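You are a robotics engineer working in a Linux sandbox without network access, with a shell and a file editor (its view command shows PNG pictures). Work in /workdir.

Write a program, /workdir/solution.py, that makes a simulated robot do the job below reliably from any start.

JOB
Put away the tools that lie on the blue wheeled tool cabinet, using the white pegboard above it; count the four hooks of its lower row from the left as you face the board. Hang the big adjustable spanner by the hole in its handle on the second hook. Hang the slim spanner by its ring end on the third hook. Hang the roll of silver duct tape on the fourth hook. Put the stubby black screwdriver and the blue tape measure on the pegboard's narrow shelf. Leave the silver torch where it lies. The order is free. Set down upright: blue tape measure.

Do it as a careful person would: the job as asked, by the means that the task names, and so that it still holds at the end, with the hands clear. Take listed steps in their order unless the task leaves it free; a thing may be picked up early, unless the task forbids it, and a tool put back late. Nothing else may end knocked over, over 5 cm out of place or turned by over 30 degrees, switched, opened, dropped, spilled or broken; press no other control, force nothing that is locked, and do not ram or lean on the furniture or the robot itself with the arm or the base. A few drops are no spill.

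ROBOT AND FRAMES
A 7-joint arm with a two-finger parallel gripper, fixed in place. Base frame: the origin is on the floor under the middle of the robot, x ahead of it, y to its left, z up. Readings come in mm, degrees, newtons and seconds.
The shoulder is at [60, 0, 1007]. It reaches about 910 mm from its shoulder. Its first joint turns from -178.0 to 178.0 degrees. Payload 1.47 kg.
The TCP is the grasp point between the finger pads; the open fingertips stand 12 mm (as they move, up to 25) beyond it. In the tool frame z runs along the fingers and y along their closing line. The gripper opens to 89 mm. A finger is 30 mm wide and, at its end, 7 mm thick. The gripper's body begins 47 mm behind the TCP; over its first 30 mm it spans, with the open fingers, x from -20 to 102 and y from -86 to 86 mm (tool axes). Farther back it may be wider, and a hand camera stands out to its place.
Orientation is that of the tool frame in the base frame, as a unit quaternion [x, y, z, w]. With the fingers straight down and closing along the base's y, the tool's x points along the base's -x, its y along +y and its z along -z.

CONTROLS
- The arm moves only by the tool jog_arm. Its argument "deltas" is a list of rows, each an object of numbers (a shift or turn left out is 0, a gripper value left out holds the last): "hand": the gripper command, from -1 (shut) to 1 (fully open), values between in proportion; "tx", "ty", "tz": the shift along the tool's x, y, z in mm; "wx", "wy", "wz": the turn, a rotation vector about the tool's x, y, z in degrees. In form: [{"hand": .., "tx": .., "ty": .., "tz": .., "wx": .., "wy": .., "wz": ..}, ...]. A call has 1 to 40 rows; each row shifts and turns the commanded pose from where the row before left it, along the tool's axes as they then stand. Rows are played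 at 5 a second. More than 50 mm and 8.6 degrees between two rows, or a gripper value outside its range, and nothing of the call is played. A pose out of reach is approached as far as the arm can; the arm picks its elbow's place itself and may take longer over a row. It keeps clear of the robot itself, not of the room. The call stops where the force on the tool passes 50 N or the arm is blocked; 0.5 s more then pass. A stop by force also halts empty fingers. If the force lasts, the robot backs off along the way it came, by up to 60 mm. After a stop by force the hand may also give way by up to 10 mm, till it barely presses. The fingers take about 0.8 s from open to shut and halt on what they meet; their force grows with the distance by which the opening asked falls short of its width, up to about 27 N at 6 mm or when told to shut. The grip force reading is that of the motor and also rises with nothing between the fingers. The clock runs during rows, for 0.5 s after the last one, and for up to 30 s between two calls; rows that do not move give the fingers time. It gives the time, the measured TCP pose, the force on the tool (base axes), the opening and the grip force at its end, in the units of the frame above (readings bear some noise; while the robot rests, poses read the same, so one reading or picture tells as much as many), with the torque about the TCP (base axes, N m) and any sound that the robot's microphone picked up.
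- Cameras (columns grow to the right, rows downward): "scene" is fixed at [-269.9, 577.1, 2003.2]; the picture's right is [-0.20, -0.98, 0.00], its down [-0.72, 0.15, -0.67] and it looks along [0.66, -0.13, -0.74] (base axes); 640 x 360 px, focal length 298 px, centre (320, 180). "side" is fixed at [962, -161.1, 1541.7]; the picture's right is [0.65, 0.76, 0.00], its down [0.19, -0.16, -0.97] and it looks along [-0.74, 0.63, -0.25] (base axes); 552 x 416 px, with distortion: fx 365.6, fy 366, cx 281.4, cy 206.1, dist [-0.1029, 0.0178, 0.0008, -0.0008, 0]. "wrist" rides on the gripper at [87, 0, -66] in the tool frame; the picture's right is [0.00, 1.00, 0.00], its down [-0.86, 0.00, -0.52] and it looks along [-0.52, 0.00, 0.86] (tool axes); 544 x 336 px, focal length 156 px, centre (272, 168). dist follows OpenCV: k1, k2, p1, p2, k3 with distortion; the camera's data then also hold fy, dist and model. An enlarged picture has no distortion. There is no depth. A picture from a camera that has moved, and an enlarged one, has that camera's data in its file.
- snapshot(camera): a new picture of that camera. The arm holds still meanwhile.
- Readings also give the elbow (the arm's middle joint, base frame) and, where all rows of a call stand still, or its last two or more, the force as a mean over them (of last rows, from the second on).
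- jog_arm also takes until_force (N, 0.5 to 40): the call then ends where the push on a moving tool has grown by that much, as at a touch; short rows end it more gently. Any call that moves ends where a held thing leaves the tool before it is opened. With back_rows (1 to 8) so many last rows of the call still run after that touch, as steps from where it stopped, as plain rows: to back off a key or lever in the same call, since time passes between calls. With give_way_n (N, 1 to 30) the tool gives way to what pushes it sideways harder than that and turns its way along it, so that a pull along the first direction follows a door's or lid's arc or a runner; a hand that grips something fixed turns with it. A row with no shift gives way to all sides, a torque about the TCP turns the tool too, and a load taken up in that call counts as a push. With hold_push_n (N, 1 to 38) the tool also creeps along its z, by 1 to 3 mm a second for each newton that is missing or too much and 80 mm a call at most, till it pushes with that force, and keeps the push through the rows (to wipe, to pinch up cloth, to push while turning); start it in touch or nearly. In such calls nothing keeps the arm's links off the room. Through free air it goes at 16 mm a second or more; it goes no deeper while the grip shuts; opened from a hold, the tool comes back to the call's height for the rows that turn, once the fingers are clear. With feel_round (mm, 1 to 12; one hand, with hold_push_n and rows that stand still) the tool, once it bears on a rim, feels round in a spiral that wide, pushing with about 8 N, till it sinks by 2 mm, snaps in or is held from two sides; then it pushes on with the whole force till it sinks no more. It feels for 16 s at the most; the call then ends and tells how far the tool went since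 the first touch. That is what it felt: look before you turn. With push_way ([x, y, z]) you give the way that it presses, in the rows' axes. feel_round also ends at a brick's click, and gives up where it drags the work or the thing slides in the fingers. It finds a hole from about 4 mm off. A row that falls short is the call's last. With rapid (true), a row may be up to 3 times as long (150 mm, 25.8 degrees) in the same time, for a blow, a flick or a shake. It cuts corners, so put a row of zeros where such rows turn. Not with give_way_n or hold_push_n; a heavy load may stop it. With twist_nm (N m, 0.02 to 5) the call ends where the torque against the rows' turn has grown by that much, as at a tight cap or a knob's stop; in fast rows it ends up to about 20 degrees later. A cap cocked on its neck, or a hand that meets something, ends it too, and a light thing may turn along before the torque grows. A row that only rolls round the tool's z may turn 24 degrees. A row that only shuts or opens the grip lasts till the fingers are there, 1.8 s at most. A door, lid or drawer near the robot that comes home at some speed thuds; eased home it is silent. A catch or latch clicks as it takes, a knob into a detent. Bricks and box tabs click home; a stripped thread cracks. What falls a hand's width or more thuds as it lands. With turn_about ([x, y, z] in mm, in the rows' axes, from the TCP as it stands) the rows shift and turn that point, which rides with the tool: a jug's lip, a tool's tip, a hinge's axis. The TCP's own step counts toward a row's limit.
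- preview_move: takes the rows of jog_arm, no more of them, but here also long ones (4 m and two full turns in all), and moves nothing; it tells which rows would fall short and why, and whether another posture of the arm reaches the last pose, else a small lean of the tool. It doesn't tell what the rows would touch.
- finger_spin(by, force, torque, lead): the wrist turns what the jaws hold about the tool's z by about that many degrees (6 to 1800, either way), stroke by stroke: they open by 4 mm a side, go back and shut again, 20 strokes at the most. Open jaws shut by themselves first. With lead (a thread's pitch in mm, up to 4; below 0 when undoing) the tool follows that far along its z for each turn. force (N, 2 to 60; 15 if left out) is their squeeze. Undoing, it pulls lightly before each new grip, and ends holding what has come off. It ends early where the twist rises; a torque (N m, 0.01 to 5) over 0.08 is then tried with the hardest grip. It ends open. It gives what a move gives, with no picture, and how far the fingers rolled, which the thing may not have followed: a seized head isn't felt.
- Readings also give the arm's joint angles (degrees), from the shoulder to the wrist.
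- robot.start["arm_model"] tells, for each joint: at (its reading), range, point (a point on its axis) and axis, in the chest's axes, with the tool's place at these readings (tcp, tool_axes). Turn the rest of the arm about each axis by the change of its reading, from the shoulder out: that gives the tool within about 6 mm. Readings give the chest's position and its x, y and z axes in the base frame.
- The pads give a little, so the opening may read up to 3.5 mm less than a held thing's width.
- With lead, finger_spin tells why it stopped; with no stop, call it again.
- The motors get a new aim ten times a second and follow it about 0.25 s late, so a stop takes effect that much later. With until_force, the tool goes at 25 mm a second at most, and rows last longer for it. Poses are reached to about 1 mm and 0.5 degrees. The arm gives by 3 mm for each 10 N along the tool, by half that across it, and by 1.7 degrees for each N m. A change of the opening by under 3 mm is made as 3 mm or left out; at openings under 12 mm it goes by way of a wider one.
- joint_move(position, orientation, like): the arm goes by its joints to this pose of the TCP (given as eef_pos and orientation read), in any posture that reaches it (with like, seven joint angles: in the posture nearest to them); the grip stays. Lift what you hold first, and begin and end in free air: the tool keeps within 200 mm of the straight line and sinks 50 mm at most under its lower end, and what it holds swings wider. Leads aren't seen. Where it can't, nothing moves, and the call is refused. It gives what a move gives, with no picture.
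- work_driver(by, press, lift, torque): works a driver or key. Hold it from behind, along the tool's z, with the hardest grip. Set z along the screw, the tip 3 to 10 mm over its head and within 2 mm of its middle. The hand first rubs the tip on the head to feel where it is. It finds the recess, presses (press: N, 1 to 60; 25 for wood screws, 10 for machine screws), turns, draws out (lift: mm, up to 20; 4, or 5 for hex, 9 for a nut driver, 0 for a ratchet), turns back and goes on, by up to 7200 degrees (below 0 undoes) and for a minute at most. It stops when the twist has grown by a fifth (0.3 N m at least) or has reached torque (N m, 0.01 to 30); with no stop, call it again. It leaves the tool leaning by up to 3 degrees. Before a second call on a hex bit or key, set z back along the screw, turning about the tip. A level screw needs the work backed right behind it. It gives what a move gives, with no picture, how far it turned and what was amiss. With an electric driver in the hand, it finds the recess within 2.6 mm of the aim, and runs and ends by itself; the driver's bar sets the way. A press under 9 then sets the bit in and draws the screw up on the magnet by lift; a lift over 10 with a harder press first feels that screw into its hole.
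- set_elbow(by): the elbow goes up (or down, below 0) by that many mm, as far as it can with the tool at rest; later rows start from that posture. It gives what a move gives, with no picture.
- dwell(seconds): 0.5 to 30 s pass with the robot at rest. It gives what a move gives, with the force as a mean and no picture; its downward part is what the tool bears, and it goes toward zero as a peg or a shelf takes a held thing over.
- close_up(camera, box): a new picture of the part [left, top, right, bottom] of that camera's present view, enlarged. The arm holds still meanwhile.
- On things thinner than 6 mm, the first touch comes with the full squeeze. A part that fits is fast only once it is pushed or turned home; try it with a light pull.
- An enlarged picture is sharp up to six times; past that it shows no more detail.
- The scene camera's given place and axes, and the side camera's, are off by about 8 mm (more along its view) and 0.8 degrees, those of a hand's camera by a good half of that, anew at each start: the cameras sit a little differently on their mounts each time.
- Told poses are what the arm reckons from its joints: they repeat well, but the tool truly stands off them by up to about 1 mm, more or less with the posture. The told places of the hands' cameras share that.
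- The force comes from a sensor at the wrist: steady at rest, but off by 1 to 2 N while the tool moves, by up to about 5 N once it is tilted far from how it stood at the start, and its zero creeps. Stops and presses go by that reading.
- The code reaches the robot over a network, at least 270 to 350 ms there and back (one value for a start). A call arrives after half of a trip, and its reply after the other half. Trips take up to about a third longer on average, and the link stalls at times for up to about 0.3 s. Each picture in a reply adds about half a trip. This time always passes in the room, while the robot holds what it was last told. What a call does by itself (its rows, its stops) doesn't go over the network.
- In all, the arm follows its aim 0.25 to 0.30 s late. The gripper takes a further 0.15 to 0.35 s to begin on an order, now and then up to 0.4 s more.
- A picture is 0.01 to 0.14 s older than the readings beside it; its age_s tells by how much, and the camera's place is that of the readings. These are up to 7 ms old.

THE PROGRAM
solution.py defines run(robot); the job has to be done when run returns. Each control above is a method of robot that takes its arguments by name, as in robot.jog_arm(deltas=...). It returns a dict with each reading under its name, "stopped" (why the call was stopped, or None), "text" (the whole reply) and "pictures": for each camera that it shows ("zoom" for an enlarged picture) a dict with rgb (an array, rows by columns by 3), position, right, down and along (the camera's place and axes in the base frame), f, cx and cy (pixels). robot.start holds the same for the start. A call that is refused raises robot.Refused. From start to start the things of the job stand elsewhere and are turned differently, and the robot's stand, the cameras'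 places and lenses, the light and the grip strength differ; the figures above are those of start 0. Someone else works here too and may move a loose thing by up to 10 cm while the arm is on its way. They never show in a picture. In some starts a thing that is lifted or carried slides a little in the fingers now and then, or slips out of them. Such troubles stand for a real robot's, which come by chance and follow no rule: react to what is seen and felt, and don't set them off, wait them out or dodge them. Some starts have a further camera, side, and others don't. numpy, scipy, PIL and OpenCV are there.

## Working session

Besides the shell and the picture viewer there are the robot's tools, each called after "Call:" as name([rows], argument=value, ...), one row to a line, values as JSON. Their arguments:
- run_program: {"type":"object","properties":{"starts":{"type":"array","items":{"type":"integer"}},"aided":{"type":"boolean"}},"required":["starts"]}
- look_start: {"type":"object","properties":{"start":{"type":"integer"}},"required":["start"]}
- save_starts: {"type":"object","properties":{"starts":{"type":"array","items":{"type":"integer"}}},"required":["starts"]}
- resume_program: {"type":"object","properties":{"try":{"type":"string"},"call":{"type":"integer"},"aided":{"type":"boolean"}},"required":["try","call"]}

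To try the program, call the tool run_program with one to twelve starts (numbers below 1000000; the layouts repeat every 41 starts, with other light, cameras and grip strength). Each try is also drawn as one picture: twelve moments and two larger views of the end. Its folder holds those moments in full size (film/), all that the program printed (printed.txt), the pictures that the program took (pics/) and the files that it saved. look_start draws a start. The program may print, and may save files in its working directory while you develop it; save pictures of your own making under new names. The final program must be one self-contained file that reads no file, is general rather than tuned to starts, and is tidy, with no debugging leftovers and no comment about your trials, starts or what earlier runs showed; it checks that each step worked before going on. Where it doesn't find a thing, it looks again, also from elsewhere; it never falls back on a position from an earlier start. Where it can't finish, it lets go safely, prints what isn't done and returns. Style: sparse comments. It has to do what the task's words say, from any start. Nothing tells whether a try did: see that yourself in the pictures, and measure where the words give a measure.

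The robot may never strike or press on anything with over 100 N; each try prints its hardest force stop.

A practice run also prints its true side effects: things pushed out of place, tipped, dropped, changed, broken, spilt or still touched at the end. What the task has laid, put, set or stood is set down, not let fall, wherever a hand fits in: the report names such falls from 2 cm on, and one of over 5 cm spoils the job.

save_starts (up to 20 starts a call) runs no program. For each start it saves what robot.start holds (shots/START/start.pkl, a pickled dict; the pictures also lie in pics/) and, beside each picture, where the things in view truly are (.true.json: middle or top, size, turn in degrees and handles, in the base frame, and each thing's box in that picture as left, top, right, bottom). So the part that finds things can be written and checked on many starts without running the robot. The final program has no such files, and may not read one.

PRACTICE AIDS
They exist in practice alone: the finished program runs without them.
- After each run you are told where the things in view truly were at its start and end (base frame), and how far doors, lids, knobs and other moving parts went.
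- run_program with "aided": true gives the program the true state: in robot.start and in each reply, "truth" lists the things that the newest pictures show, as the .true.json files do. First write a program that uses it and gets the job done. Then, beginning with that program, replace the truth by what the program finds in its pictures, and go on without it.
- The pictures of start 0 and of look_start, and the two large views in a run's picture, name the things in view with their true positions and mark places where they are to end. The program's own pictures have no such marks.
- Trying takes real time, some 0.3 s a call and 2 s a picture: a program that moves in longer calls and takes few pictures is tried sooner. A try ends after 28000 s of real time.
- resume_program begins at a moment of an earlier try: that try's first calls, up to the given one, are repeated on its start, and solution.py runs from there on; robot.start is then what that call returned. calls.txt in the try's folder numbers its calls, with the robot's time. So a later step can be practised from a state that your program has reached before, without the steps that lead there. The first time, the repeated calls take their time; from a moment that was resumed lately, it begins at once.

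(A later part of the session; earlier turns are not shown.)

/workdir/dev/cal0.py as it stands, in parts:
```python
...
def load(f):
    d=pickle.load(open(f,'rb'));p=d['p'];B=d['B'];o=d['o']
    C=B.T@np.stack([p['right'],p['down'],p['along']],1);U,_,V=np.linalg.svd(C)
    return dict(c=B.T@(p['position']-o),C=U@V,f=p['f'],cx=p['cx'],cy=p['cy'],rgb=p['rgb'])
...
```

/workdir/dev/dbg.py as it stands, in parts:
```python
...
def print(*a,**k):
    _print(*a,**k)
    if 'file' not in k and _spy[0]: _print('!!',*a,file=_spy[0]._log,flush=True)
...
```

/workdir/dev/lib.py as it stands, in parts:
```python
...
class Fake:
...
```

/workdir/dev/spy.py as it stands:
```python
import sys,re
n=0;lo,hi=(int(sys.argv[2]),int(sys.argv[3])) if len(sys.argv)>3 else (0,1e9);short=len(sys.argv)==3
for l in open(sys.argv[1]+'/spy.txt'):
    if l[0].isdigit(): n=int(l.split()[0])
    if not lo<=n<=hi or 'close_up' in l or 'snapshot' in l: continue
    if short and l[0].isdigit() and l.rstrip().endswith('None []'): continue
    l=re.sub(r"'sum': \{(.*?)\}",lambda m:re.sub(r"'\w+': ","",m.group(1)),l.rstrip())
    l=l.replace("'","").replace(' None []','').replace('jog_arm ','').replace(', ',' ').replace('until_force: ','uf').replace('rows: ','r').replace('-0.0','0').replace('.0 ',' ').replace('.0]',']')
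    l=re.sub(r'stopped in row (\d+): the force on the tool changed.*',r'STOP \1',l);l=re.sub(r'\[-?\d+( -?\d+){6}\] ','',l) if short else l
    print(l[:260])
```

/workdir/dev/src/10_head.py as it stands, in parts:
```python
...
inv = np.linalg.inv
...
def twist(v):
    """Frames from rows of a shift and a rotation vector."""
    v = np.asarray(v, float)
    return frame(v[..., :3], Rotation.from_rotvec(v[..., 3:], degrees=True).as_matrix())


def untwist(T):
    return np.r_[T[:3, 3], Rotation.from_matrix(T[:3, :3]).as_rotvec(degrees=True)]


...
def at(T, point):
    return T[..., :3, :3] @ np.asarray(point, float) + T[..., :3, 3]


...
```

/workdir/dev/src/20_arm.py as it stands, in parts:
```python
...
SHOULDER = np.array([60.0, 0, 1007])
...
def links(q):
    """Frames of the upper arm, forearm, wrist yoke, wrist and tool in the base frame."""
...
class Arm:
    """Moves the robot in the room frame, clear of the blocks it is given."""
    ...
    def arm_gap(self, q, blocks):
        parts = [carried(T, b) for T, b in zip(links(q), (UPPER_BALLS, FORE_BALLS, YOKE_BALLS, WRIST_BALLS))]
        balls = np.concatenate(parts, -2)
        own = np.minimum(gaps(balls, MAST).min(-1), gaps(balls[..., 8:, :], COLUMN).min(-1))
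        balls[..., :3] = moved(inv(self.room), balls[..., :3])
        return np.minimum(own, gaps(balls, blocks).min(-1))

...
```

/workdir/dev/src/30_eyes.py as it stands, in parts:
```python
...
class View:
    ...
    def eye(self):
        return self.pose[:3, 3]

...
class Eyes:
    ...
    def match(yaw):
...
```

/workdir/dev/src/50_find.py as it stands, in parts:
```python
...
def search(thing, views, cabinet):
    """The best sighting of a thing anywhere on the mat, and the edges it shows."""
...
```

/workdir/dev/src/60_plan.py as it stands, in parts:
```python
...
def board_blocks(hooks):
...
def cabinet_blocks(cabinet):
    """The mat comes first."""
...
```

```bash
cd /workdir/dev; python3 slides.py 017; for s in 23 6 8 11 13; do echo == $s; python3 spy.py ../runs/017_start$s s | grep -B2 '^!!' | grep -v '^# fit\|^--' | cut -c1-250; done
```

```text
017_start11 20 tape measure SLID in tool axes [ 8.9  0.  30.6] tilt 1 w 66.6
017_start11 21 tape measure SLID in tool axes [ 9.3  0.3 30.7] tilt 3 w 66.6
017_start11 29 duct tape SLID in tool axes [ 0.9 -0.3  7.3] tilt 89 w 20.5
017_start11 33 adjustable spanner MOVED [51. 55.  0.] turn -2.0 tilt 0 to [ 129. -246.  968.] adjus mat_views<survey<recover
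017_start11 58 slim spanner MOVED [  1. -18.   0.] turn 0.0 tilt 1 to [ 115. -190.  964.] slim  mat_views<survey<recover
017_start11 68 slim spanner MOVED [-11. -28.   0.] turn -1.0 tilt 1 to [ 105. -218.  964.] slim  mat_views<survey<recover
017_start13 24 duct tape MOVED [-21.  77.   0.] turn -1.0 tilt 0 to [-252. -248.  984.] duct  close_look<pick<put_away
017_start13 33 duct tape SLID in tool axes [-0.3 -3.5  2.3] tilt 91 w 21.8
017_start13 54 slim spanner MOVED [ 76. -14.   0.] turn 15.0 tilt 1 to [ -10. -277.  964.] slim  mat_views<survey<recover
017_start23 20 tape measure MOVED [ 10. -33.   0.] turn 0.0 tilt 1 to [ 66. -59. 993.] tape  mat_views<survey<recover
017_start23 42 duct tape SLID in tool axes [-1.8  2.9 -0.2] tilt 91 w 22.3
017_start23 46 adjustable spanner MOVED [-66.   8.   0.] turn -2.0 tilt 0 to [   5. -240.  968.] adjus close_look<pick<put_away
017_start6 47 slim spanner SLID in tool axes [-2.6  0.6 -1.5] tilt 3 w 13.6
017_start6 48 slim spanner SLID in tool axes [-2.8  1.2 -1.2] tilt 5 w 13.6
017_start8 31 adjustable spanner MOVED [40. 28.  0.] turn -209.0 tilt 0 to [  95. -248.  968.] adjus mat_views<survey<recover
== 23
49 pick<put_away {r15 37.4 -44 -136.6 0 0 0.0} -> 122.1 [81.4 -97.3 1049] F [-0.9 1.8 0.6] w 51.1 stopped in row 10: the held thing left the tool; the commanded pose is now the measured one [stopped in row 10: the held thing left the tool; the comman
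!! tape measure: it slipped out of the fingers
66 pick<put_away {r13 45.1 -26.9 -115.8 0 0 0} -> 165.8 [87 -100.6 1038.4] F [-0.4 1.6 0.4] w 39.2 stopped in row 7: the held thing left the tool; the commanded pose is now the measured one [stopped in row 7: the held thing left the tool; the command
!! tape measure: it slipped out of the fingers
!! adjustable spanner: it is not between the fingers
!! All five tools are put away.
== 6
!! tape measure: no clear way for the arm
!! tape measure: no clear way for the arm
184 ease_along<hang {uf6 r7 -10.4 -7 2.4 0.4 0.1 1.3} -> 515.7 [122.2 -101 1350.1] F [-0.1 0.4 -7.2] w 14 STOP 6
185 ease_along<hang {uf6 r9 -13.9 -9 3.5 0.4 0 0.8} -> 517.6 [120.2 -101.5 1350.2] F [-0.1 -0.3 -5.1] w 14 STOP 5
!! slim spanner: it binds on the hook
213 ease_along<hang {uf6 r8 -11.6 -8.3 3 0.2 0.2 1.5} -> 577.8 [123.2 -88.8 1354.7] F [-0.6 0.1 -2.8] w 14 stopped in row 4: the arm was blocked (forearm on something outside); the commanded pose is now the measured one [the forearm leant on somethin
214 ease_along<hang {uf6 r9 -13.1 -9.9 2.2 0.2 0.2 2.2} -> 579.4 [126 -90.3 1356.8] F [-0.2 -0.7 0.2] w 13.6 STOP 4
!! slim spanner: it binds on the hook
215 back_out<deliver {uf20 r40 58.6 -13 -115 0.3 -55 1.7} -> 580.9 [119.7 -94.7 1359.2] F [-0.2 0.3 -0.4] w 0 stopped in row 4: the held thing left the tool; the commanded pose is now the measured one [the forearm leant on something up to 44 N hardes
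!! slim spanner: it slipped out of the fingers
246 travel<reach {r7 6.9 228.3 2.5 0.1 3.2 0} -> 635.9 [115.3 -208.7 1327.6] F [-0.4 0.2 -0.1] w 34.8 None [hardest press of base trunk or arm so far: 54 N stops so far: 6]
!! All five tools are put away.
== 8
99 travel<present {r12 -30 -177.6 73.1 20.2 -5.6 17.2} -> 291.3 [116.6 -247.3 1109.6] F [0.3 -0.4 -0.2] w 0 stopped in row 8: the held thing left the tool; the commanded pose is now the measured one [heard: thud stopped in row 8: the held thing left 
!! adjustable spanner: it slipped out of the fingers
!! All five tools are put away.
== 11
!! duct tape: no clear way for the arm
110 pick<put_away {uf6 r9 -8.4 -0.5 87.6 0.1 0.1 -0.3} -> 310.8 [66.7 -301.5 1001.2] F [-0.1 -0.3 1.6] w 44.2 STOP 9
!! adjustable spanner: the hand met something on its way down
162 thread<hang {r10 164.5 -0.5 13.1 -0.3 36.6 -0.2} -> 426.4 [113 -201.5 1431.8] F [0.5 -0.8 0.1] w 0 stopped in row 10: the held thing left the tool; the commanded pose is now the measured one [heard: thud thud stopped in row 10: the held thing lef
!! slim spanner: it slipped out of the fingers
180 pick<put_away {r9 7.1 -0.1 -84.6 0 0 0} -> 464.3 [114.6 -200.2 1070.8] F [0.4 -0.1 -0.4] w 0 stopped in row 9: the held thing left the tool; the commanded pose is now the measured one [stopped in row 9: the held thing left the tool; the commanded
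!! slim spanner: it slipped out of the fingers
200 travel<present {r12 -18.4 -3.3 -255.5 0.1 -4.2 0.4} -> 505.4 [115.3 -225.1 1143.2] F [0.1 -0.1 -0.3] w 0 stopped in row 4: the held thing left the tool; the commanded pose is now the measured one [heard: thud stopped in row 4: the held thing left
!! slim spanner: it slipped out of the fingers
!! All five tools are put away.
== 13
!! duct tape: it is not between the fingers
!! duct tape: no clear way for the arm
105 pick<put_away {r9 20.5 -0.2 -89.6 0 0 0} -> 274.6 [25.7 -308 1038.7] F [0.3 0.1 -1.2] w 0 stopped in row 6: the held thing left the tool; the commanded pose is now the measured one [stopped in row 6: the held thing left the tool; the commanded po
!! adjustable spanner: it slipped out of the fingers
156 travel<present {r12 107.8 161.4 -191.2 8.9 -6.2 -30.2} -> 387.6 [18.4 -283.7 1226.5] F [0.4 -0.1 -0.4] w 0 stopped in row 9: the held thing left the tool; the commanded pose is now the measured one [stopped in row 9: the held thing left the tool;
!! slim spanner: it slipped out of the fingers
!! All five tools are put away.
```

```bash
cd /workdir/dev; python3 spy.py ../runs/017_start6 160 222 | cut -c1-230; grep -n "leant" ../runs/017_start6/spy.txt | head -3 | cut -c1-700
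```

```text
# fit 67 slim spanner refit<pick<put_away view 44 score 0.84 sight 0.71 [-0.1 0.1 0 0 0 -0.1]
# fit 68 slim spanner refit<pick<put_away view 44 score 0.84 sight 0.71 [-0.2 0.1 0 0 0 -0.1]
161 set_width<pick {r1 -1.0} -> 467 [-2.1 -246.8 989.6] [-72 20 86 119 -51 42 57] F [-0.8 -0.1 0.6] w 13.6
# fit 69 slim spanner on_mat<sight<pick view 45 score 0.82 sight 0.51 [-0.2 2 0 0 0 -0.9]
163 pick<put_away {r9 12.8 0 -87.2 0 0 0.0} -> 470.3 [-9.5 -277.8 1071.4] [-92 24 112 116 -48 55 54] F [0.3 0 -1.5] w 13.6
164 travel<present {r12 92.1 127.4 -195.7 4 -5 -9.8} -> 473.7 [107.1 -313.2 1293.2] [-87 26 112 73 -36 92 18] F [-0.3 0 -0.8] w 13.6
165 travel<present {r2 -5.5 8.1 -43.8 3 0.5 -4.5} -> 475 [114 -336.5 1331.1] [-86 26 114 65 -34 98 11] F [-0.3 -0.1 -1.1] w 13.6
# fit 70 slim spanner refit<check_hold<present view 46 score 0.78 sight 0.51 [0.2 0.1 0 0.1 0 0.1]
# fit 71 slim spanner refit<check_hold<present view 46 score 0.78 sight 0.49 [1.5 0.1 3 0 0.7 0.1]
167 thread<hang {r10 163.9 1.5 13.2 -0.8 37 -0.2} -> 478.7 [113 -202.9 1431.8] [-75 28 103 67 -46 56 14] F [-0.4 -0.6 -1.2] w 13.6
168 thread<hang {uf4 r3 16.1 0.8 19.8 0.2 -0.2 0.3} -> 480.8 [113.5 -177.9 1438.3] [-60 30 91 56 -47 59 12] F [0.3 0.1 -0.2] w 13.6
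169 thread<hang {r1 -1.4 -0.1 0.8 -0.1 0.1 0.0} -> 481.8 [114 -177.8 1435.9] [-60 30 92 56 -47 59 12] F [-0.3 0.1 -0.9] w 13.6
170 thread<hang {uf3 r17 -19.5 -0.5 27.5 0 0.2 -0.1} -> 486.1 [114.1 -163.3 1406.4] [-65 31 94 64 -50 53 16] F [0.2 0.3 -0.3] w 13.6
171 shift<thread {uf2.5 r9 -7.5 -0.1 -4.4 0 0 0} -> 488.3 [113.4 -166.3 1404] [-67 31 95 66 -49 52 16] F [0.1 0.1 -0.8] w 13.6 STOP 7
172 thread<hang {r1 3.2 0.1 2.3 0.5 -0.5 -0.2} -> 489.4 [113.6 -163 1405.7] [-64 31 93 63 -49 54 15] F [0.1 -0.2 -0.7] w 13.6
173 rest<ease_along dwell {seconds: 0.5} -> 490.7 [113.7 -162.9 1405.4] [-64 31 93 63 -49 54 15] F [0 0 -0.6] w 13.6
174 ease_along<hang {uf6 r8 -9.7 -0.3 10.3 -0.3 8.2 -0.1} -> 493.2 [114.5 -157.7 1392.4] [-76 31 97 77 -53 37 21] F [-0.2 0.2 -0.8] w 13.6
175 ease_along<hang {uf6 r8 -10.4 -1.1 10.2 0 8 -0.1} -> 495.6 [113.3 -150.5 1379.8] [-80 30 94 85 -60 22 30] F [0.1 0.2 -0.7] w 13.6
176 ease_along<hang {uf6 r8 -10.8 0.1 9.6 0 8.3 0.1} -> 498.1 [113.3 -142.2 1367.8] [-77 24 80 88 -69 3 46] F [-0.2 0.2 -0.9] w 13.6
177 ease_along<hang {uf6 r7 -8.2 0.2 9.1 -0.4 6.9 0} -> 500.5 [113.4 -133.6 1359.6] [-64 22 65 76 -123 -3 103] F [-0.4 0 -0.7] w 13.6
178 ease_along<hang {uf6 r7 -8.5 0.1 9.8 0 6.9 -0.3} -> 502.8 [113.2 -123.8 1351.8] [-71 36 86 80 -150 10 112] F [0.1 -0.2 -0.6] w 13.6
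179 ease_along<hang {uf6 r7 -8.3 0.2 10.4 0.1 7.1 0} -> 505.1 [113.4 -111.7 1346.4] [-69 48 94 82 -168 19 116] F [-0.4 0.1 -0.5] w 13.6
180 ease_along<hang {uf6 r7 -9.1 0.1 9.1 -0.3 6.8 -0.1} -> 507.5 [113.9 -100.1 1341.5] [-57 84 117 84 -175 26 76] F [-0.2 0.4 -1.1] w 13.6
181 ease_along<hang {uf6 r3 -2.8 -0.4 3.3 0.2 0.7 0.1} -> 509 [114 -95.8 1340.5] [-53 90 122 82 -175 26 66] F [0.1 0.4 -0.6] w 13.6
182 ease_along<hang {uf6 r3 -2.4 -0.5 3.2 0.2 0.8 0.1} -> 510.8 [117.9 -99.3 1348] [-51 92 125 82 -174 25 61] F [-0.3 -0.8 0.6] w 13.6 stopped in row 3: the arm was blocked (forearm on something outside); the commanded pose is now
183 ease_along<hang {uf6 r7 -10.6 -4.6 3.1 0.2 0.1 0.7} -> 513.7 [120.2 -98.6 1348.2] [-53 90 123 82 -175 25 64] F [0 0 -1.4] w 13.6 stopped in row 7: the arm was blocked (forearm on something outside); the commanded pose is now t
184 ease_along<hang {uf6 r7 -10.4 -7 2.4 0.4 0.1 1.3} -> 515.7 [122.2 -101 1350.1] [-51 93 126 82 -174 25 60] F [-0.1 0.4 -7.2] w 14 STOP 6
185 ease_along<hang {uf6 r9 -13.9 -9 3.5 0.4 0 0.8} -> 517.6 [120.2 -101.5 1350.2] [-51 93 126 82 -174 25 60] F [-0.1 -0.3 -5.1] w 14 STOP 5
!! slim spanner: it binds on the hook
186 back_out<deliver {uf20 r40 48.2 -7.3 -120.3 0.7 -53.6 1.2} -> 526.4 [116 -210.9 1421.1] [-59 56 133 69 -93 81 24] F [-0.2 0 -1.2] w 13.6 None [the forearm leant on something up to 43 N hardest press of base trunk or arm so far
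187 back_out<deliver {uf20 r8 -29.7 -0.5 -23.8 0 0 0.0} -> 528.9 [115.9 -246 1407] [-66 60 138 81 -92 83 28] F [0 -0.1 -1.1] w 13.6 None [hardest press of base trunk or arm so far: 54 N stops so far: 2]
188 travel<present {r7 -120.6 -10.1 -12.5 1.8 -36.9 -0.9} -> 531.2 [114 -337.1 1330.9] [-62 47 134 62 -71 118 24] F [-0.3 0.4 -1] w 13.6 None [hardest press of base trunk or arm so far: 54 N stops so far: 2]
# fit 72 slim spanner refit<check_hold<present view 47 score 0.72 sight 0.49 [1.7 -1.6 -1.9 -0.1 -1.1 0.8]
# fit 73 slim spanner refit<check_hold<present view 47 score 0.78 sight 0.48 [4.9 -1.6 4.1 -0.1 1.2 0.9]
190 travel<present {r3 3.3 0.4 4.9 -0.8 -1.3 1.1} -> 533.8 [113.1 -331.5 1328.3] [-60 45 131 59 -70 118 23] F [-0.3 -0.2 -0.9] w 13.6 None [hardest press of base trunk or arm so far: 54 N stops so far: 2]
# fit 74 slim spanner refit<check_hold<present view 48 score 0.78 sight 0.48 [0.1 0.3 -0.1 0.1 -0.1 0]
# fit 75 slim spanner refit<check_hold<present view 48 score 0.78 sight 0.48 [0.3 0.3 0.1 0.3 0.5 0.1]
192 thread<hang {r10 167.1 -0.5 7.5 0.6 37.1 -0.1} -> 537.6 [112.6 -196.9 1432.7] [-54 51 128 60 -91 81 22] F [0.5 0.2 -1.4] w 13.6 None [hardest press of base trunk or arm so far: 54 N stops so far: 2]
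193 thread<hang {uf4 r3 16.5 0.8 19.3 0 0 0.1} -> 539.5 [114.4 -172.5 1437.6] [-46 48 123 49 -91 80 17] F [-0.2 -0.4 -0.9] w 13.6 None [hardest press of base trunk or arm so far: 54 N stops so far: 2]
194 thread<hang {r1 0.3 -0.9 0.4 -0.1 0 0.0} -> 540.5 [114 -171.4 1437.2] [-46 48 122 49 -91 80 17] F [0 -0.3 -0.8] w 13.6 None [hardest press of base trunk or arm so far: 54 N stops so far: 2]
195 thread<hang {uf3 r17 -19.6 -0.4 27.6 -0.1 0 0.0} -> 544.9 [113 -158 1406.1] [-50 52 122 58 -91 77 21] F [0 0.2 -0.9] w 13.6 None [hardest press of base trunk or arm so far: 54 N stops so far: 2]
196 shift<thread {uf2.5 r9 -7.6 0 -4.2 0 0 0.0} -> 547.1 [113.5 -161.3 1404] [-52 53 123 60 -91 77 22] F [-0.3 0.8 -0.6] w 13.6 STOP 7
197 thread<hang {r1 4.4 0 2.6 0 0 -0.1} -> 548.3 [113.1 -157.3 1406.8] [-50 52 122 57 -91 76 21] F [-0.2 0.5 -1.1] w 13.6 None [hardest press of base trunk or arm so far: 54 N stops so far: 2]
198 rest<ease_along dwell {seconds: 0.5} -> 549.6 [113.2 -157.2 1407] [-50 52 122 57 -91 77 21] F [-0.1 0.3 -1.2] w 13.6 None [hardest press of base trunk or arm so far: 54 N stops so far: 2]
199 ease_along<hang {uf6 r8 -9.4 0.3 10.4 0.1 8 0} -> 552.1 [112.7 -151.9 1393.6] [-58 58 123 72 -96 66 28] F [-0.2 0 -0.6] w 13.6 None [hardest press of base trunk or arm so far: 54 N stops so far: 2]
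200 ease_along<hang {uf6 r7 -9.1 0.8 9.7 0.1 8.1 0.2} -> 554.4 [113.1 -145.2 1381.9] [-63 63 122 81 -104 55 35] F [-0.5 0.3 -1.1] w 13.6 None [hardest press of base trunk or arm so far: 54 N stops so far: 2]
201 ease_along<hang {uf6 r7 -9.6 0.4 9.3 0 7.9 -0.1} -> 556.7 [114.4 -137.3 1370.7] [-65 67 120 86 -115 47 42] F [-0.2 0.3 -1] w 13.6 None [hardest press of base trunk or arm so far: 54 N stops so far: 2]
202 ease_along<hang {uf6 r6 -7.1 -0.9 8.9 0.1 7.1 -0.2} -> 558.8 [113.4 -128.4 1362.9] [-65 70 117 88 -126 40 49] F [0.2 0.5 -0.6] w 13.6 None [hardest press of base trunk or arm so far: 54 N stops so far: 2]
203 ease_along<hang {uf6 r6 -7.1 0.2 9 -0.4 7 0.2} -> 560.9 [113.3 -119.6 1357.3] [-63 74 116 88 -140 35 57] F [-0.3 0.4 -1.2] w 13.6 None [hardest press of base trunk or arm so far: 54 N stops so far: 2]
204 ease_along<hang {uf6 r7 -8.6 0.2 9.8 0.2 7.2 -0.1} -> 563.1 [113.9 -108 1351] [-60 80 117 86 -156 31 64] F [-0.1 0.1 -1] w 13.6 None [hardest press of base trunk or arm so far: 54 N stops so far: 2]
205 ease_along<hang {uf6 r6 -8.1 -0.4 8.7 0.2 6.7 0.1} -> 565.2 [112.6 -97 1345.7] [-55 86 119 83 -172 27 70] F [-0.3 0.4 -1.3] w 13.6 None [hardest press of base trunk or arm so far: 54 N stops so far: 2]
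206 ease_along<hang {uf6 r2 -1.7 0.9 3.5 0.1 0.7 0.1} -> 566.5 [114.2 -93.3 1346.2] [-54 86 120 81 -172 26 70] F [-0.1 0.4 -1.3] w 13.6 None [hardest press of base trunk or arm so far: 54 N stops so far: 2]
207 ease_along<hang {uf6 r3 -2.9 -0.7 3.3 -0.2 1.1 -0.4} -> 568.1 [113.5 -88.7 1344.1] [-51 89 122 80 -175 25 67] F [0 0.2 -0.9] w 13.6 None [hardest press of base trunk or arm so far: 54 N stops so far: 2]
208 ease_along<hang {uf6 r2 -1.4 0 3.4 0 0.4 0.1} -> 569.5 [118 -90 1351.2] [-49 91 126 79 -175 25 62] F [0.6 0.2 -2.1] w 14 stopped in row 2: the arm was blocked (forearm on something outside); the commanded pose is now the measu
209 ease_along<hang {uf6 r5 -8.4 -4.5 1.5 0.6 -0.1 0.5} -> 571.3 [116.2 -90.1 1351.4] [-49 91 125 79 -175 25 62] F [0.5 1.1 -3.2] w 13.6 STOP 5
210 ease_along<hang {uf6 r5 -8.6 -2.7 1.5 0.2 -0.4 0.7} -> 573.2 [117.1 -89.5 1351] [-49 91 125 78 -175 24 62] F [-0.7 0.4 -3.1] w 13.6 None [the forearm leant on something up to 31 N hardest press of base trunk or arm so far: 54 
211 ease_along<hang {uf6 r6 -10.3 -3.6 4.5 -0.1 0.4 0.2} -> 574.8 [119.8 -88.4 1351.3] [-49 91 126 78 -175 24 62] F [-0.6 0.1 -3.5] w 14 stopped in row 4: the arm was blocked (forearm on something outside); the commanded pose is n
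212 ease_along<hang {uf6 r7 -10.1 -6.3 3.3 0.1 0.4 0.5} -> 576.3 [121.7 -88.8 1352.9] [-49 91 126 78 -175 24 60] F [-0.9 0.2 -3.2] w 14 stopped in row 4: the arm was blocked (forearm on something outside); the commanded pose is no
213 ease_along<hang {uf6 r8 -11.6 -8.3 3 0.2 0.2 1.5} -> 577.8 [123.2 -88.8 1354.7] [-49 91 126 77 -174 24 59] F [-0.6 0.1 -2.8] w 14 stopped in row 4: the arm was blocked (forearm on something outside); the commanded pose is now 
214 ease_along<hang {uf6 r9 -13.1 -9.9 2.2 0.2 0.2 2.2} -> 579.4 [126 -90.3 1356.8] [-49 91 126 78 -175 24 60] F [-0.2 -0.7 0.2] w 13.6 STOP 4
!! slim spanner: it binds on the hook
215 back_out<deliver {uf20 r40 58.6 -13 -115 0.3 -55 1.7} -> 580.9 [119.7 -94.7 1359.2] [-49 92 127 79 -175 24 61] F [-0.2 0.3 -0.4] w 0 stopped in row 4: the held thing left the tool; the commanded pose is now the measured one [t
!! slim spanner: it slipped out of the fingers
216 set_width<recover {r1 -0.2} -> 582.6 [121.9 -95.2 1361.7] [-49 92 127 79 -175 24 61] F [-0.3 0.1 -0.3] w 34.8 None [the forearm leant on something up to 44 N hardest press of base trunk or arm so far: 54 N stops so far: 6]
217 travel<reach {r12 10.1 12.9 -116.5 -9.6 -64 -11.7} -> 586.4 [123.1 -307 1340.9] [-76 60 142 94 -89 96 32] F [-0.7 -0.4 -0.3] w 34.8 None [the forearm leant on something up to 18 N hardest press of base trunk or arm so far: 54 
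218 travel<reach {r3 -84.3 -31.8 9.6 1.2 -18.3 -5.4} -> 587.9 [100.4 -358.4 1270.3] [-76 58 142 96 -76 110 32] F [0.1 0.2 -0.4] w 34.8 None [hardest press of base trunk or arm so far: 54 N stops so far: 6]
222 travel<reach {r7 -12.1 -250.2 -35.9 9.8 5.4 7.2} -> 591.7 [-152.8 -388.3 1263.7] [-57 45 136 98 -69 99 64] F [0.4 0.4 -0.3] w 34.8 None [hardest press of base trunk or arm so far: 54 N stops so far: 6]
249:182 ease_along<hang jog_arm {'until_force': 6, 'rows': 3, 'sum': {'tx': -2.4, 'ty': -0.5, 'tz': 3.2, 'wx': 0.2, 'wy': 0.8, 'wz': 0.1}} -> 510.8 [117.9, -99.3, 1348.0] [-51, 92, 125, 82, -174, 25, 61] F [-0.3, -0.8, 0.6] w 13.6 stopped in row 3: the arm was blocked (forearm on something outside); the commanded pose is now the measured one ['the forearm leant on something, up to 52 N', 'hardest press of base, trunk or arm so far: 52 N', 'stops so far: 1', 'stopped in row 3: the arm was blocked (forearm on something outside); the commanded pose is now the measured one']
250:183 ease_along<hang jog_arm {'until_force': 6, 'rows': 7, 'sum': {'tx': -10.6, 'ty': -4.6, 'tz': 3.1, 'wx': 0.2, 'wy': 0.1, 'wz': 0.7}} -> 513.7 [120.2, -98.6, 1348.2] [-53, 90, 123, 82, -175, 25, 64] F [0.0, 0.0, -1.4] w 13.6 stopped in row 7: the arm was blocked (forearm on something outside); the commanded pose is now the measured one ['the forearm leant on something, up to 48 N', 'hardest press of base, trunk or arm so far: 52 N', 'stops so far: 2', 'stopped in row 7: the arm was blocked (forearm on something outside); the commanded pose is now the measured one']
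251:184 ease_along<hang jog_arm {'until_force': 6, 'rows': 7, 'sum': {'tx': -10.4, 'ty': -7.0, 'tz': 2.4, 'wx': 0.4, 'wy': 0.1, 'wz': 1.3}} -> 515.7 [122.2, -101.0, 1350.1] [-51, 93, 126, 82, -174, 25, 60] F [-0.1, 0.4, -7.2] w 14.0 stopped in row 6: the force on the tool changed by as much as was asked; the commanded pose now lies on the row's line, as far along as the tool got ['the forearm leant on something, up to 50 N', 'hardest press of base, trunk or arm so far: 52 N', 'stops so far: 2', "stopped in row 6: the force on the tool changed by as much as was asked; the commanded pose now lies on the row's line, as far along as the tool got"]
```

View /workdir/runs/017_start6/film.png

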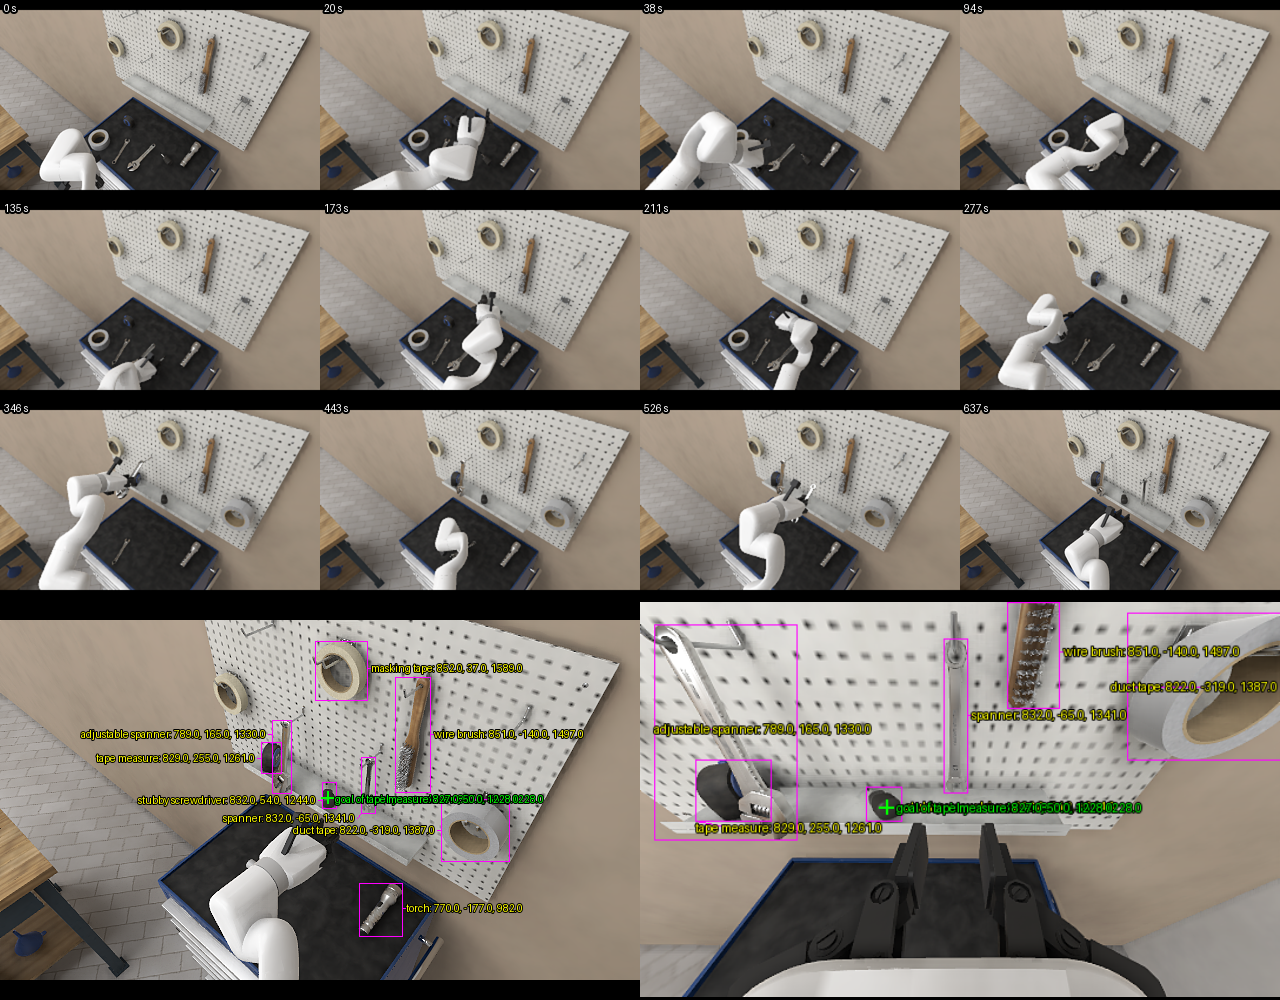

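```bash
cd /workdir/dev; cat > elbows.py <<'E'
exec(open('/workdir/dev/lib.py').read())
import re
thr=float(sys.argv[2])
for run in sorted(sum([glob.glob(f'/workdir/runs/{r}*') for r in sys.argv[1].split(',')],[])):
  if not os.path.exists(run+'/log.pkl'): continue
  L=pickle.load(open(run+'/log.pkl','rb'));v=L['views'][-1]
  A=Arm(Fake(0));A.room=v['room'];bl=cabinet_blocks(v['cabinet'])+board_blocks(v['hooks'])
  out=[]
  for l in open(run+'/spy.txt'):
    m=re.match(r'(\d+) (\S+) .*-> [\d.]+ \[.*?\] (\[.*?\]) F',l)
    if not m: continue
    q=np.array(eval(m.group(3)),float);g=A.arm_gap(q,bl)
    if g<thr: out.append(f"   {m.group(1)} {m.group(2)} gap {g:.0f} elbow {links(q)[1][2,3]:.0f} {q.astype(int).tolist()}"+(' LEANT' if 'leant' in l else ''))
  print(os.path.basename(run),at(inv(A.room),SHOULDER).round(),len(out));print('\n'.join(out[:6]))
print(A.limits.T)
E
python3 elbows.py 015,016,017 45; grep -c leant ../runs/01[5-7]*/spy.txt
```

```text
015_start2 [  90. -733. 1007.] 27
   2 travel<reach gap 39 elbow 1303 [69, -5, -2, 56, -6, 116, -161]
   14 travel<reach gap 30 elbow 1279 [79, 14, 7, 93, 69, -76, -68]
   17 travel<reach gap 38 elbow 1287 [60, -30, 10, 108, 1, 68, 27]
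   39 travel<present gap 25 elbow 1233 [93, 31, -22, 70, -31, 110, 119]
   40 travel<present gap 25 elbow 1230 [93, 32, -22, 69, -32, 110, 120]
   42 set_down<recover gap 24 elbow 1230 [93, 32, -21, 77, -30, 104, 125]
016_start1 [ 195. -833. 1007.] 53
   7 travel<reach gap 43 elbow 1298 [77, 2, 5, 106, 65, -58, -117]
   11 travel<reach gap 43 elbow 1293 [72, 6, 5, 75, 114, -37, -99]
   13 travel<reach gap 33 elbow 1213 [86, 36, -5, 67, 69, -70, -70]
   20 travel<reach gap 40 elbow 1280 [65, 14, 30, 56, 156, -72, -175]
   25 travel<reach gap 32 elbow 1302 [5, -14, 32, 91, 16, 73, -51]
   55 travel<pick gap 21 elbow 1299 [-10, -8, 76, 105, -33, 78, 63]
016_start3 [ -92. -734. 1007.] 4
   6 travel<reach gap 41 elbow 1288 [-13, -28, -23, 129, 31, -20, -40]
   40 carry_in<set_down gap 40 elbow 1247 [-7, 30, -58, 62, -14, 53, 62]
   182 travel<reach gap 29 elbow 1290 [-14, -28, -13, 134, 51, -29, -53]
   183 travel<reach gap 24 elbow 1288 [-12, -29, -10, 136, 55, -30, -56]
016_start4 [ 108. -734. 1007.] 24
   2 travel<reach gap -11 elbow 1288 [-14, -28, 23, 102, -26, 105, 96]
   3 travel<reach gap -7 elbow 1277 [-6, -34, 21, 107, -36, 93, 73]
   5 travel<reach gap 38 elbow 1292 [-21, -26, -17, 115, -113, 8, 105]
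   7 travel<reach gap 16 elbow 1292 [-26, -27, 3, 117, -91, 42, 53]
   16 travel<reach gap 26 elbow 1296 [-4, -24, 6, 105, -24, 73, 50]
   20 travel<reach gap 21 elbow 1269 [-7, -38, -14, 110, -31, 81, 19]
016_start5 [ -90. -733. 1007.] 20
   6 travel<reach gap 40 elbow 1290 [-17, -27, -21, 129, 28, -19, -37]
   26 travel<pick gap 26 elbow 1288 [-47, -25, -47, 133, 33, 35, -73]
   32 pick<put_away gap 30 elbow 1287 [-44, -25, -51, 131, 33, 38, -75]
   36 carry_in<set_down gap 39 elbow 1259 [-38, 22, -6, 60, -46, 62, 74]
   88 travel<pick gap 33 elbow 1294 [-53, -25, -16, 128, 26, 41, -23]
   89 travel<pick gap 10 elbow 1287 [-56, -30, -8, 138, 8, 43, -24]
017_start11 [   9. -734. 1007.] 18
   5 travel<reach gap 38 elbow 1296 [-26, -24, -6, 128, 40, -21, -42]
   112 travel<reach gap 33 elbow 1293 [-73, -26, 11, 101, 0, 76, 25]
   116 travel<reach gap 29 elbow 1286 [-56, -29, 26, 101, 6, 76, 15]
   120 set_width<pick gap 29 elbow 1286 [-56, -29, 26, 101, 6, 76, 15]
   150 travel<pick gap 7 elbow 1247 [-72, -44, 38, 144, 5, 37, 30]
   151 travel<pick gap -46 elbow 1248 [-53, -45, 26, 144, 6, 51, 24]
017_start13 [ 293. -735. 1007.] 52
   2 travel<reach gap 28 elbow 1248 [40, -46, 9, 115, 16, 78, -46]
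   3 travel<reach gap 6 elbow 1234 [36, -50, 18, 117, 28, 71, -19]
   7 travel<reach gap 24 elbow 1302 [43, -7, 51, 112, 77, -68, -122]
   11 travel<reach gap 34 elbow 1303 [67, -4, 25, 90, 104, -50, -85]
   13 travel<reach gap 17 elbow 1211 [85, 37, 19, 54, 66, -86, -89]
   15 travel<reach gap 11 elbow 1303 [65, -15, 23, 91, 152, -74, -137]
017_start23 [ 143. -783. 1007.] 16
   7 travel<reach gap 16 elbow 1295 [21, -19, 52, 122, 69, -46, -107]
   15 travel<reach gap 26 elbow 1294 [55, 7, 52, 72, 140, -78, -118]
   27 pick<put_away gap 30 elbow 1235 [66, 30, -4, 102, 126, -82, -46]
   29 set_width<pick gap 30 elbow 1235 [66, 30, -4, 102, 126, -82, -47]
   73 travel<reach gap 43 elbow 1293 [23, -24, 30, 100, 28, 69, -32]
   77 set_width<pick gap 43 elbow 1293 [23, -24, 30, 100, 29, 69, -32]
017_start6 [  50. -816. 1007.] 7
   7 travel<reach gap 16 elbow 1294 [-35, -20, 50, 126, 54, -38, -90]
   63 travel<pick gap 30 elbow 1093 [-38, 72, 85, 62, -5, 71, -78]
   66 pick<put_away gap 21 elbow 1066 [-36, 77, 82, 69, -6, 61, -82]
   68 set_width<pick gap 21 elbow 1066 [-36, 77, 82, 69, -6, 61, -82]
   69 pick<put_away gap 22 elbow 1097 [-37, 71, 84, 59, -3, 74, -79]
   102 travel<pick gap 24 elbow 1295 [-36, -22, 35, 128, 19, 41, -11]
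017_start7 [ 150. -717. 1007.] 18
   39 carry_in<set_down gap 40 elbow 1257 [43, 27, -62, 66, 76, 71, -80]
   109 ease_along<hang gap 41 elbow 1266 [115, 31, -107, 88, 11, 34, 21]
   110 ease_along<hang gap 32 elbow 1256 [116, 35, -108, 98, 12, 19, 22]
   111 ease_along<hang gap 35 elbow 1250 [113, 37, -106, 101, 12, 10, 24]
   112 ease_along<hang gap 37 elbow 1235 [108, 41, -102, 104, 14, -1, 26]
   117 back_out<let_go gap 3 elbow 1204 [117, 51, -108, 119, 20, -13, 29]
017_start8 [ 139. -785. 1007.] 8
   5 travel<reach gap 38 elbow 1303 [23, -11, 38, 114, 44, -22, -36]
   7 travel<reach gap -15 elbow 1278 [5, -28, 59, 124, 66, -36, -95]
   15 travel<reach gap 22 elbow 1295 [54, 6, 52, 72, 141, -77, -119]
   47 travel<pick gap 41 elbow 1295 [93, 5, -23, 117, -92, 42, 115]
   66 travel<pick gap 45 elbow 1214 [85, 36, -12, 61, -8, 57, -150]
   72 pick<put_away gap 42 elbow 1218 [86, 35, -13, 60, -7, 59, -150]
[[-167. -108. -167.    5. -167.  -87. -167.]
 [ 167.  110.  167.  173.  167.  170.  167.]]
../runs/015_start2/spy.txt:0
../runs/016_start1/spy.txt:0
../runs/016_start3/spy.txt:0
../runs/016_start4/spy.txt:0
../runs/016_start5/spy.txt:0
../runs/017_start11/spy.txt:0
../runs/017_start13/spy.txt:0
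../runs/017_start23/spy.txt:0
../runs/017_start6/spy.txt:15
../runs/017_start7/spy.txt:0
../runs/017_start8/spy.txt:0
```

```bash
cd /workdir/dev; for r in 017_start7 017_start8 017_start11 017_start13 017_start23 016_start1 017_start6; do echo $r; grep -h "ease_along<hang" ../runs/$r/spy.txt | grep jog_arm | sed -E 's/^([0-9]+) .*-> [0-9.]+ \[[^]]*\] (\[[^]]*\]).*/\1\2/; s/ //g' | awk 'NR%2==1' | head -12 | tr '\n' ' '; echo; done; grep -h "# move.*spanner" ../runs/017*/spy.txt | cut -c1-80
```

```text
017_start7
108[108,26,-101,76,10,51,19] 110[116,35,-108,98,12,19,22] 112[108,41,-102,104,14,-1,26] 114[99,47,-98,105,17,-13,31] 140[138,20,-142,100,22,28,-10] 142[148,16,-144,112,32,-3,-22] 144[171,5,-164,117,14,-29,-11] 146[170,-3,-162,115,10,-43,-10] 148[170,-5,-162,113,10,-45,-10] 
017_start8
128[44,8,34,75,-51,43,50] 130[44,6,29,86,-86,28,84] 132[46,10,28,87,-119,32,114] 134[47,14,28,88,-138,40,130] 160[38,-3,9,97,-9,10,9] 162[35,5,6,82,-119,-6,119] 164[23,6,26,87,-170,17,168] 166[24,8,26,86,-171,19,168] 168[24,9,26,86,-172,21,168] 
017_start11
138[-67,-11,33,89,-9,42,18] 140[-74,-16,36,108,-19,10,29] 142[-112,-23,62,112,-28,-13,48] 144[-133,-34,76,113,-18,-29,51] 229[-56,-10,-1,95,25,28,-27] 231[-41,-8,-9,103,61,5,-62] 233[-38,-4,-14,96,137,12,-138] 235[-41,-2,-15,98,155,24,-155] 237[-41,-1,-15,98,156,26,-155] 
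017_start13
134[69,18,32,66,-81,56,73] 136[69,16,26,79,-108,51,99] 138[70,20,23,81,-128,56,116] 140[72,24,21,81,-139,62,124] 184[31,-1,36,77,-26,49,30] 186[25,-8,35,96,-42,21,49] 188[14,-4,43,95,-96,13,100] 190[17,1,46,97,-138,29,137] 192[18,2,46,96,-142,30,139] 194[19,5,47,95,-143,33,138] 
017_start23
149[28,11,54,74,-58,46,53] 151[28,8,47,86,-90,30,86] 153[32,12,45,87,-122,34,112] 155[34,16,44,88,-140,43,126] 180[32,-5,15,98,-7,9,8] 182[9,3,34,83,-136,-2,134] 184[5,4,44,92,-172,22,169] 186[6,8,45,95,-175,35,169] 188[12,9,40,94,-175,38,168] 
016_start1
175[100,23,-39,68,-46,24,61] 177[107,30,-55,69,-65,12,88] 179[110,47,-78,62,-87,5,132] 226[71,6,-21,84,-18,12,21] 228[105,30,-85,84,-57,-24,88] 230[99,57,-98,89,-14,-40,80] 232[89,76,-102,81,21,-41,72] 234[87,77,-102,78,25,-40,72] 236[84,80,-104,73,32,-38,69] 
017_start6
120[-32,9,56,77,-45,36,41] 122[-28,8,45,86,-85,17,80] 124[-24,13,44,84,-129,22,120] 126[-23,17,46,86,-148,34,134] 175[-80,30,94,85,-60,22,30] 177[-64,22,65,76,-123,-3,103] 179[-69,48,94,82,-168,19,116] 181[-53,90,122,82,-175,26,66] 183[-53,90,123,82,-175,25,64] 185[-51,93,126,82,-174,25,60] 200[-63,63,122,81,-104,55,35] 202[-65,70,117,88,-126,40,49] 
# move adjustable spanner 44  grip z [-0.34, 0.0, -0.94] w 22.0 44.0 goal [-114.
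# move adjustable spanner 29  grip z [-0.34, 0.0, -0.94] w 22.0 44.0 goal [-114.
# move slim spanner 99  grip z [-0.5, 0.0, -0.87] w 13.0 35.0 goal [114.0, -54.0
# move slim spanner 64  grip z [-0.34, 0.0, -0.94] w 13.0 35.0 goal [114.0, -54.
# move slim spanner 62  grip z [-0.34, 0.0, -0.94] w 13.0 35.0 goal [114.0, -54.
# move slim spanner 74  grip z [-0.34, 0.0, -0.94] w 13.0 35.0 goal [114.0, -54.
# move adjustable spanner 185  grip z [-0.64, 0.0, -0.77] w 22.0 44.0 goal [-114
# move adjustable spanner 186  grip z [-0.64, 0.0, -0.77] w 22.0 44.0 goal [-114
# move slim spanner 138  grip z [-0.34, 0.0, -0.94] w 13.0 35.0 goal [114.0, -54
# move slim spanner 114  grip z [-0.34, 0.0, -0.94] w 13.0 35.0 goal [114.0, -54
# move adjustable spanner 113  grip z [-0.5, 0.0, -0.87] w 22.0 44.0 goal [-114.
# move adjustable spanner 111  grip z [-0.5, 0.0, -0.87] w 22.0 44.0 goal [-114.
# move slim spanner 107  grip z [-0.5, 0.0, -0.87] w 13.0 35.0 goal [114.0, -54.
# move adjustable spanner 104  grip z [-0.5, 0.0, -0.87] w 22.0 44.0 goal [-114.
# move slim spanner 216 turning grip z [-0.17, 0.0, -0.98] w 13.0 35.0 goal [20.
# move slim spanner 106  grip z [-0.5, 0.0, -0.87] w 13.0 35.0 goal [114.0, -54.
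# move adjustable spanner 103  grip z [-0.34, 0.0, -0.94] w 22.0 44.0 goal [-114
# move slim spanner 86  grip z [-0.34, 0.0, -0.94] w 13.0 35.0 goal [114.0, -54.
# move adjustable spanner 205 turning grip z [-0.17, 0.0, -0.98] w 22.0 44.0 goa
# move adjustable spanner 105  grip z [-0.5, 0.0, -0.87] w 22.0 44.0 goal [-114.
# move slim spanner 100  grip z [-0.34, 0.0, -0.94] w 13.0 35.0 goal [114.0, -54
```

```bash
cd /workdir/dev; cat > t_ik.py <<'E'
exec(open('/workdir/dev/lib.py').read())
import re
def jac(q):
    T=links(q)[4];Ts=links(q+np.eye(7)*0.01)[4]
    return np.array([np.r_[(t[:3,3]-T[:3,3])/1000,Rotation.from_matrix(t[:3,:3]@T[:3,:3].T).as_rotvec()] for t in Ts]).T/np.radians(0.01)
def err(q,T):
    A=links(q)[4];return np.r_[(T[:3,3]-A[:3,3])/1000,Rotation.from_matrix(T[:3,:3]@A[:3,:3].T).as_rotvec()]
def manip(q): J=jac(q);return np.sqrt(np.linalg.det(J@J.T))
def follow(q,T1,n=12):
    T0=links(q)[4];d=untwist(inv(T0)@T1)
    for k in range(1,n+1):
        T=T0@twist(d*k/n)
        for _ in range(2): q=q+np.degrees(np.linalg.pinv(jac(q))@err(q,T))
    return q
if __name__=='__main__':
  D=[]
  for run in sorted(glob.glob('/workdir/runs/01[5-7]*')):
    last=None
    for l in open(run+'/spy.txt'):
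        m=re.match(r'(\d+) (\S+) (\S+) (.*)-> ([\d.]+) \[.*?\] (\[.*?\]) F',l)
        if not m: continue
        q=np.array(eval(m.group(6)),float)
        if last is not None and m.group(2).startswith(('ease_along','shift<lower','rest','set_width','back_out<let')) and 'leant' not in l:
            rows=re.search(r"'rows': (\d+)",l);D.append((os.path.basename(run),int(m.group(1)),m.group(2),int(rows.group(1)) if rows else 0,last,q))
        last=q
  pickle.dump(D,open('ik.pkl','wb'))
  for run,n,w,rows,a,b in D:
    if not w.startswith(('ease','back')): continue
    p=follow(a,links(b)[4]);N=np.linalg.svd(jac(p))[2][-1];N*=np.sign(N@(links(p+N)[1][2,3]-links(p)[1][2,3])*N@N) if False else np.sign(links(p+N)[1][2,3]-links(p)[1][2,3])
    d=(b-p)@N
    if abs(d)>8: print(run[4:],n,w[:8],rows,a.astype(int),'up',d.round(),'N',N.round(1),'dmanip',round((manip(p+N)-manip(p-N))*1e4,1),'manip',round(manip(p),3),'centre',round(-p@N))
E
python3 t_ik.py | head -70
```

```text
start2 140 back_out 15 [ -19   -7   84  102 -140   33  146] up 9.0 N [ 0.6  0.4 -0.3  0.1  0.1  0.3 -0.6] dmanip 0.2 manip 0.025 centre 120
start1 183 back_out 14 [109  50 -82  60 -92   6 142] up 73.0 N [ 0.1 -0.5  0.5  0.1 -0.1  0.5 -0.5] dmanip 4.4 manip 0.019 centre 118
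start1 228 ease_alo 8 [ 78   8 -33  88 -41  -1  46] up -9.0 N [ 0.  -0.2  0.3  0.2  0.5  0.1 -0.8] dmanip 1.5 manip 0.012 centre 103
start23 189 ease_alo 3 [  12    9   40   94 -175   38  168] up 55.0 N [ 0.6 -0.1 -0.7 -0.   0.  -0.   0.2] dmanip 6.4 manip 0.039 centre -3
start6 180 ease_alo 7 [ -69   48   94   82 -168   19  116] up -56.0 N [-0.1 -0.5 -0.3  0.  -0.1  0.   0.8] dmanip -3.7 manip 0.036 centre -63
start6 181 ease_alo 3 [ -57   84  117   84 -175   26   76] up -13.0 N [-0.2 -0.5 -0.4 -0.  -0.1 -0.   0.8] dmanip -1.5 manip 0.042 centre -8
start7 144 ease_alo 7 [ 172   10 -163  115   30  -17  -26] up -14.0 N [ 0.7 -0.  -0.7 -0.   0.1 -0.  -0.2] dmanip 0.8 manip 0.018 centre -248
start7 149 ease_alo 2 [ 170   -5 -162  113   10  -45  -10] up -12.0 N [ 0.7  0.  -0.7  0.  -0.   0.   0.1] dmanip 2.3 manip 0.032 centre -230
start8 171 back_out 14 [  24    9   26   87 -172   23  168] up 28.0 N [ 0.7  0.  -0.7  0.   0.   0.  -0.1] dmanip 3.9 manip 0.034 centre 26
```

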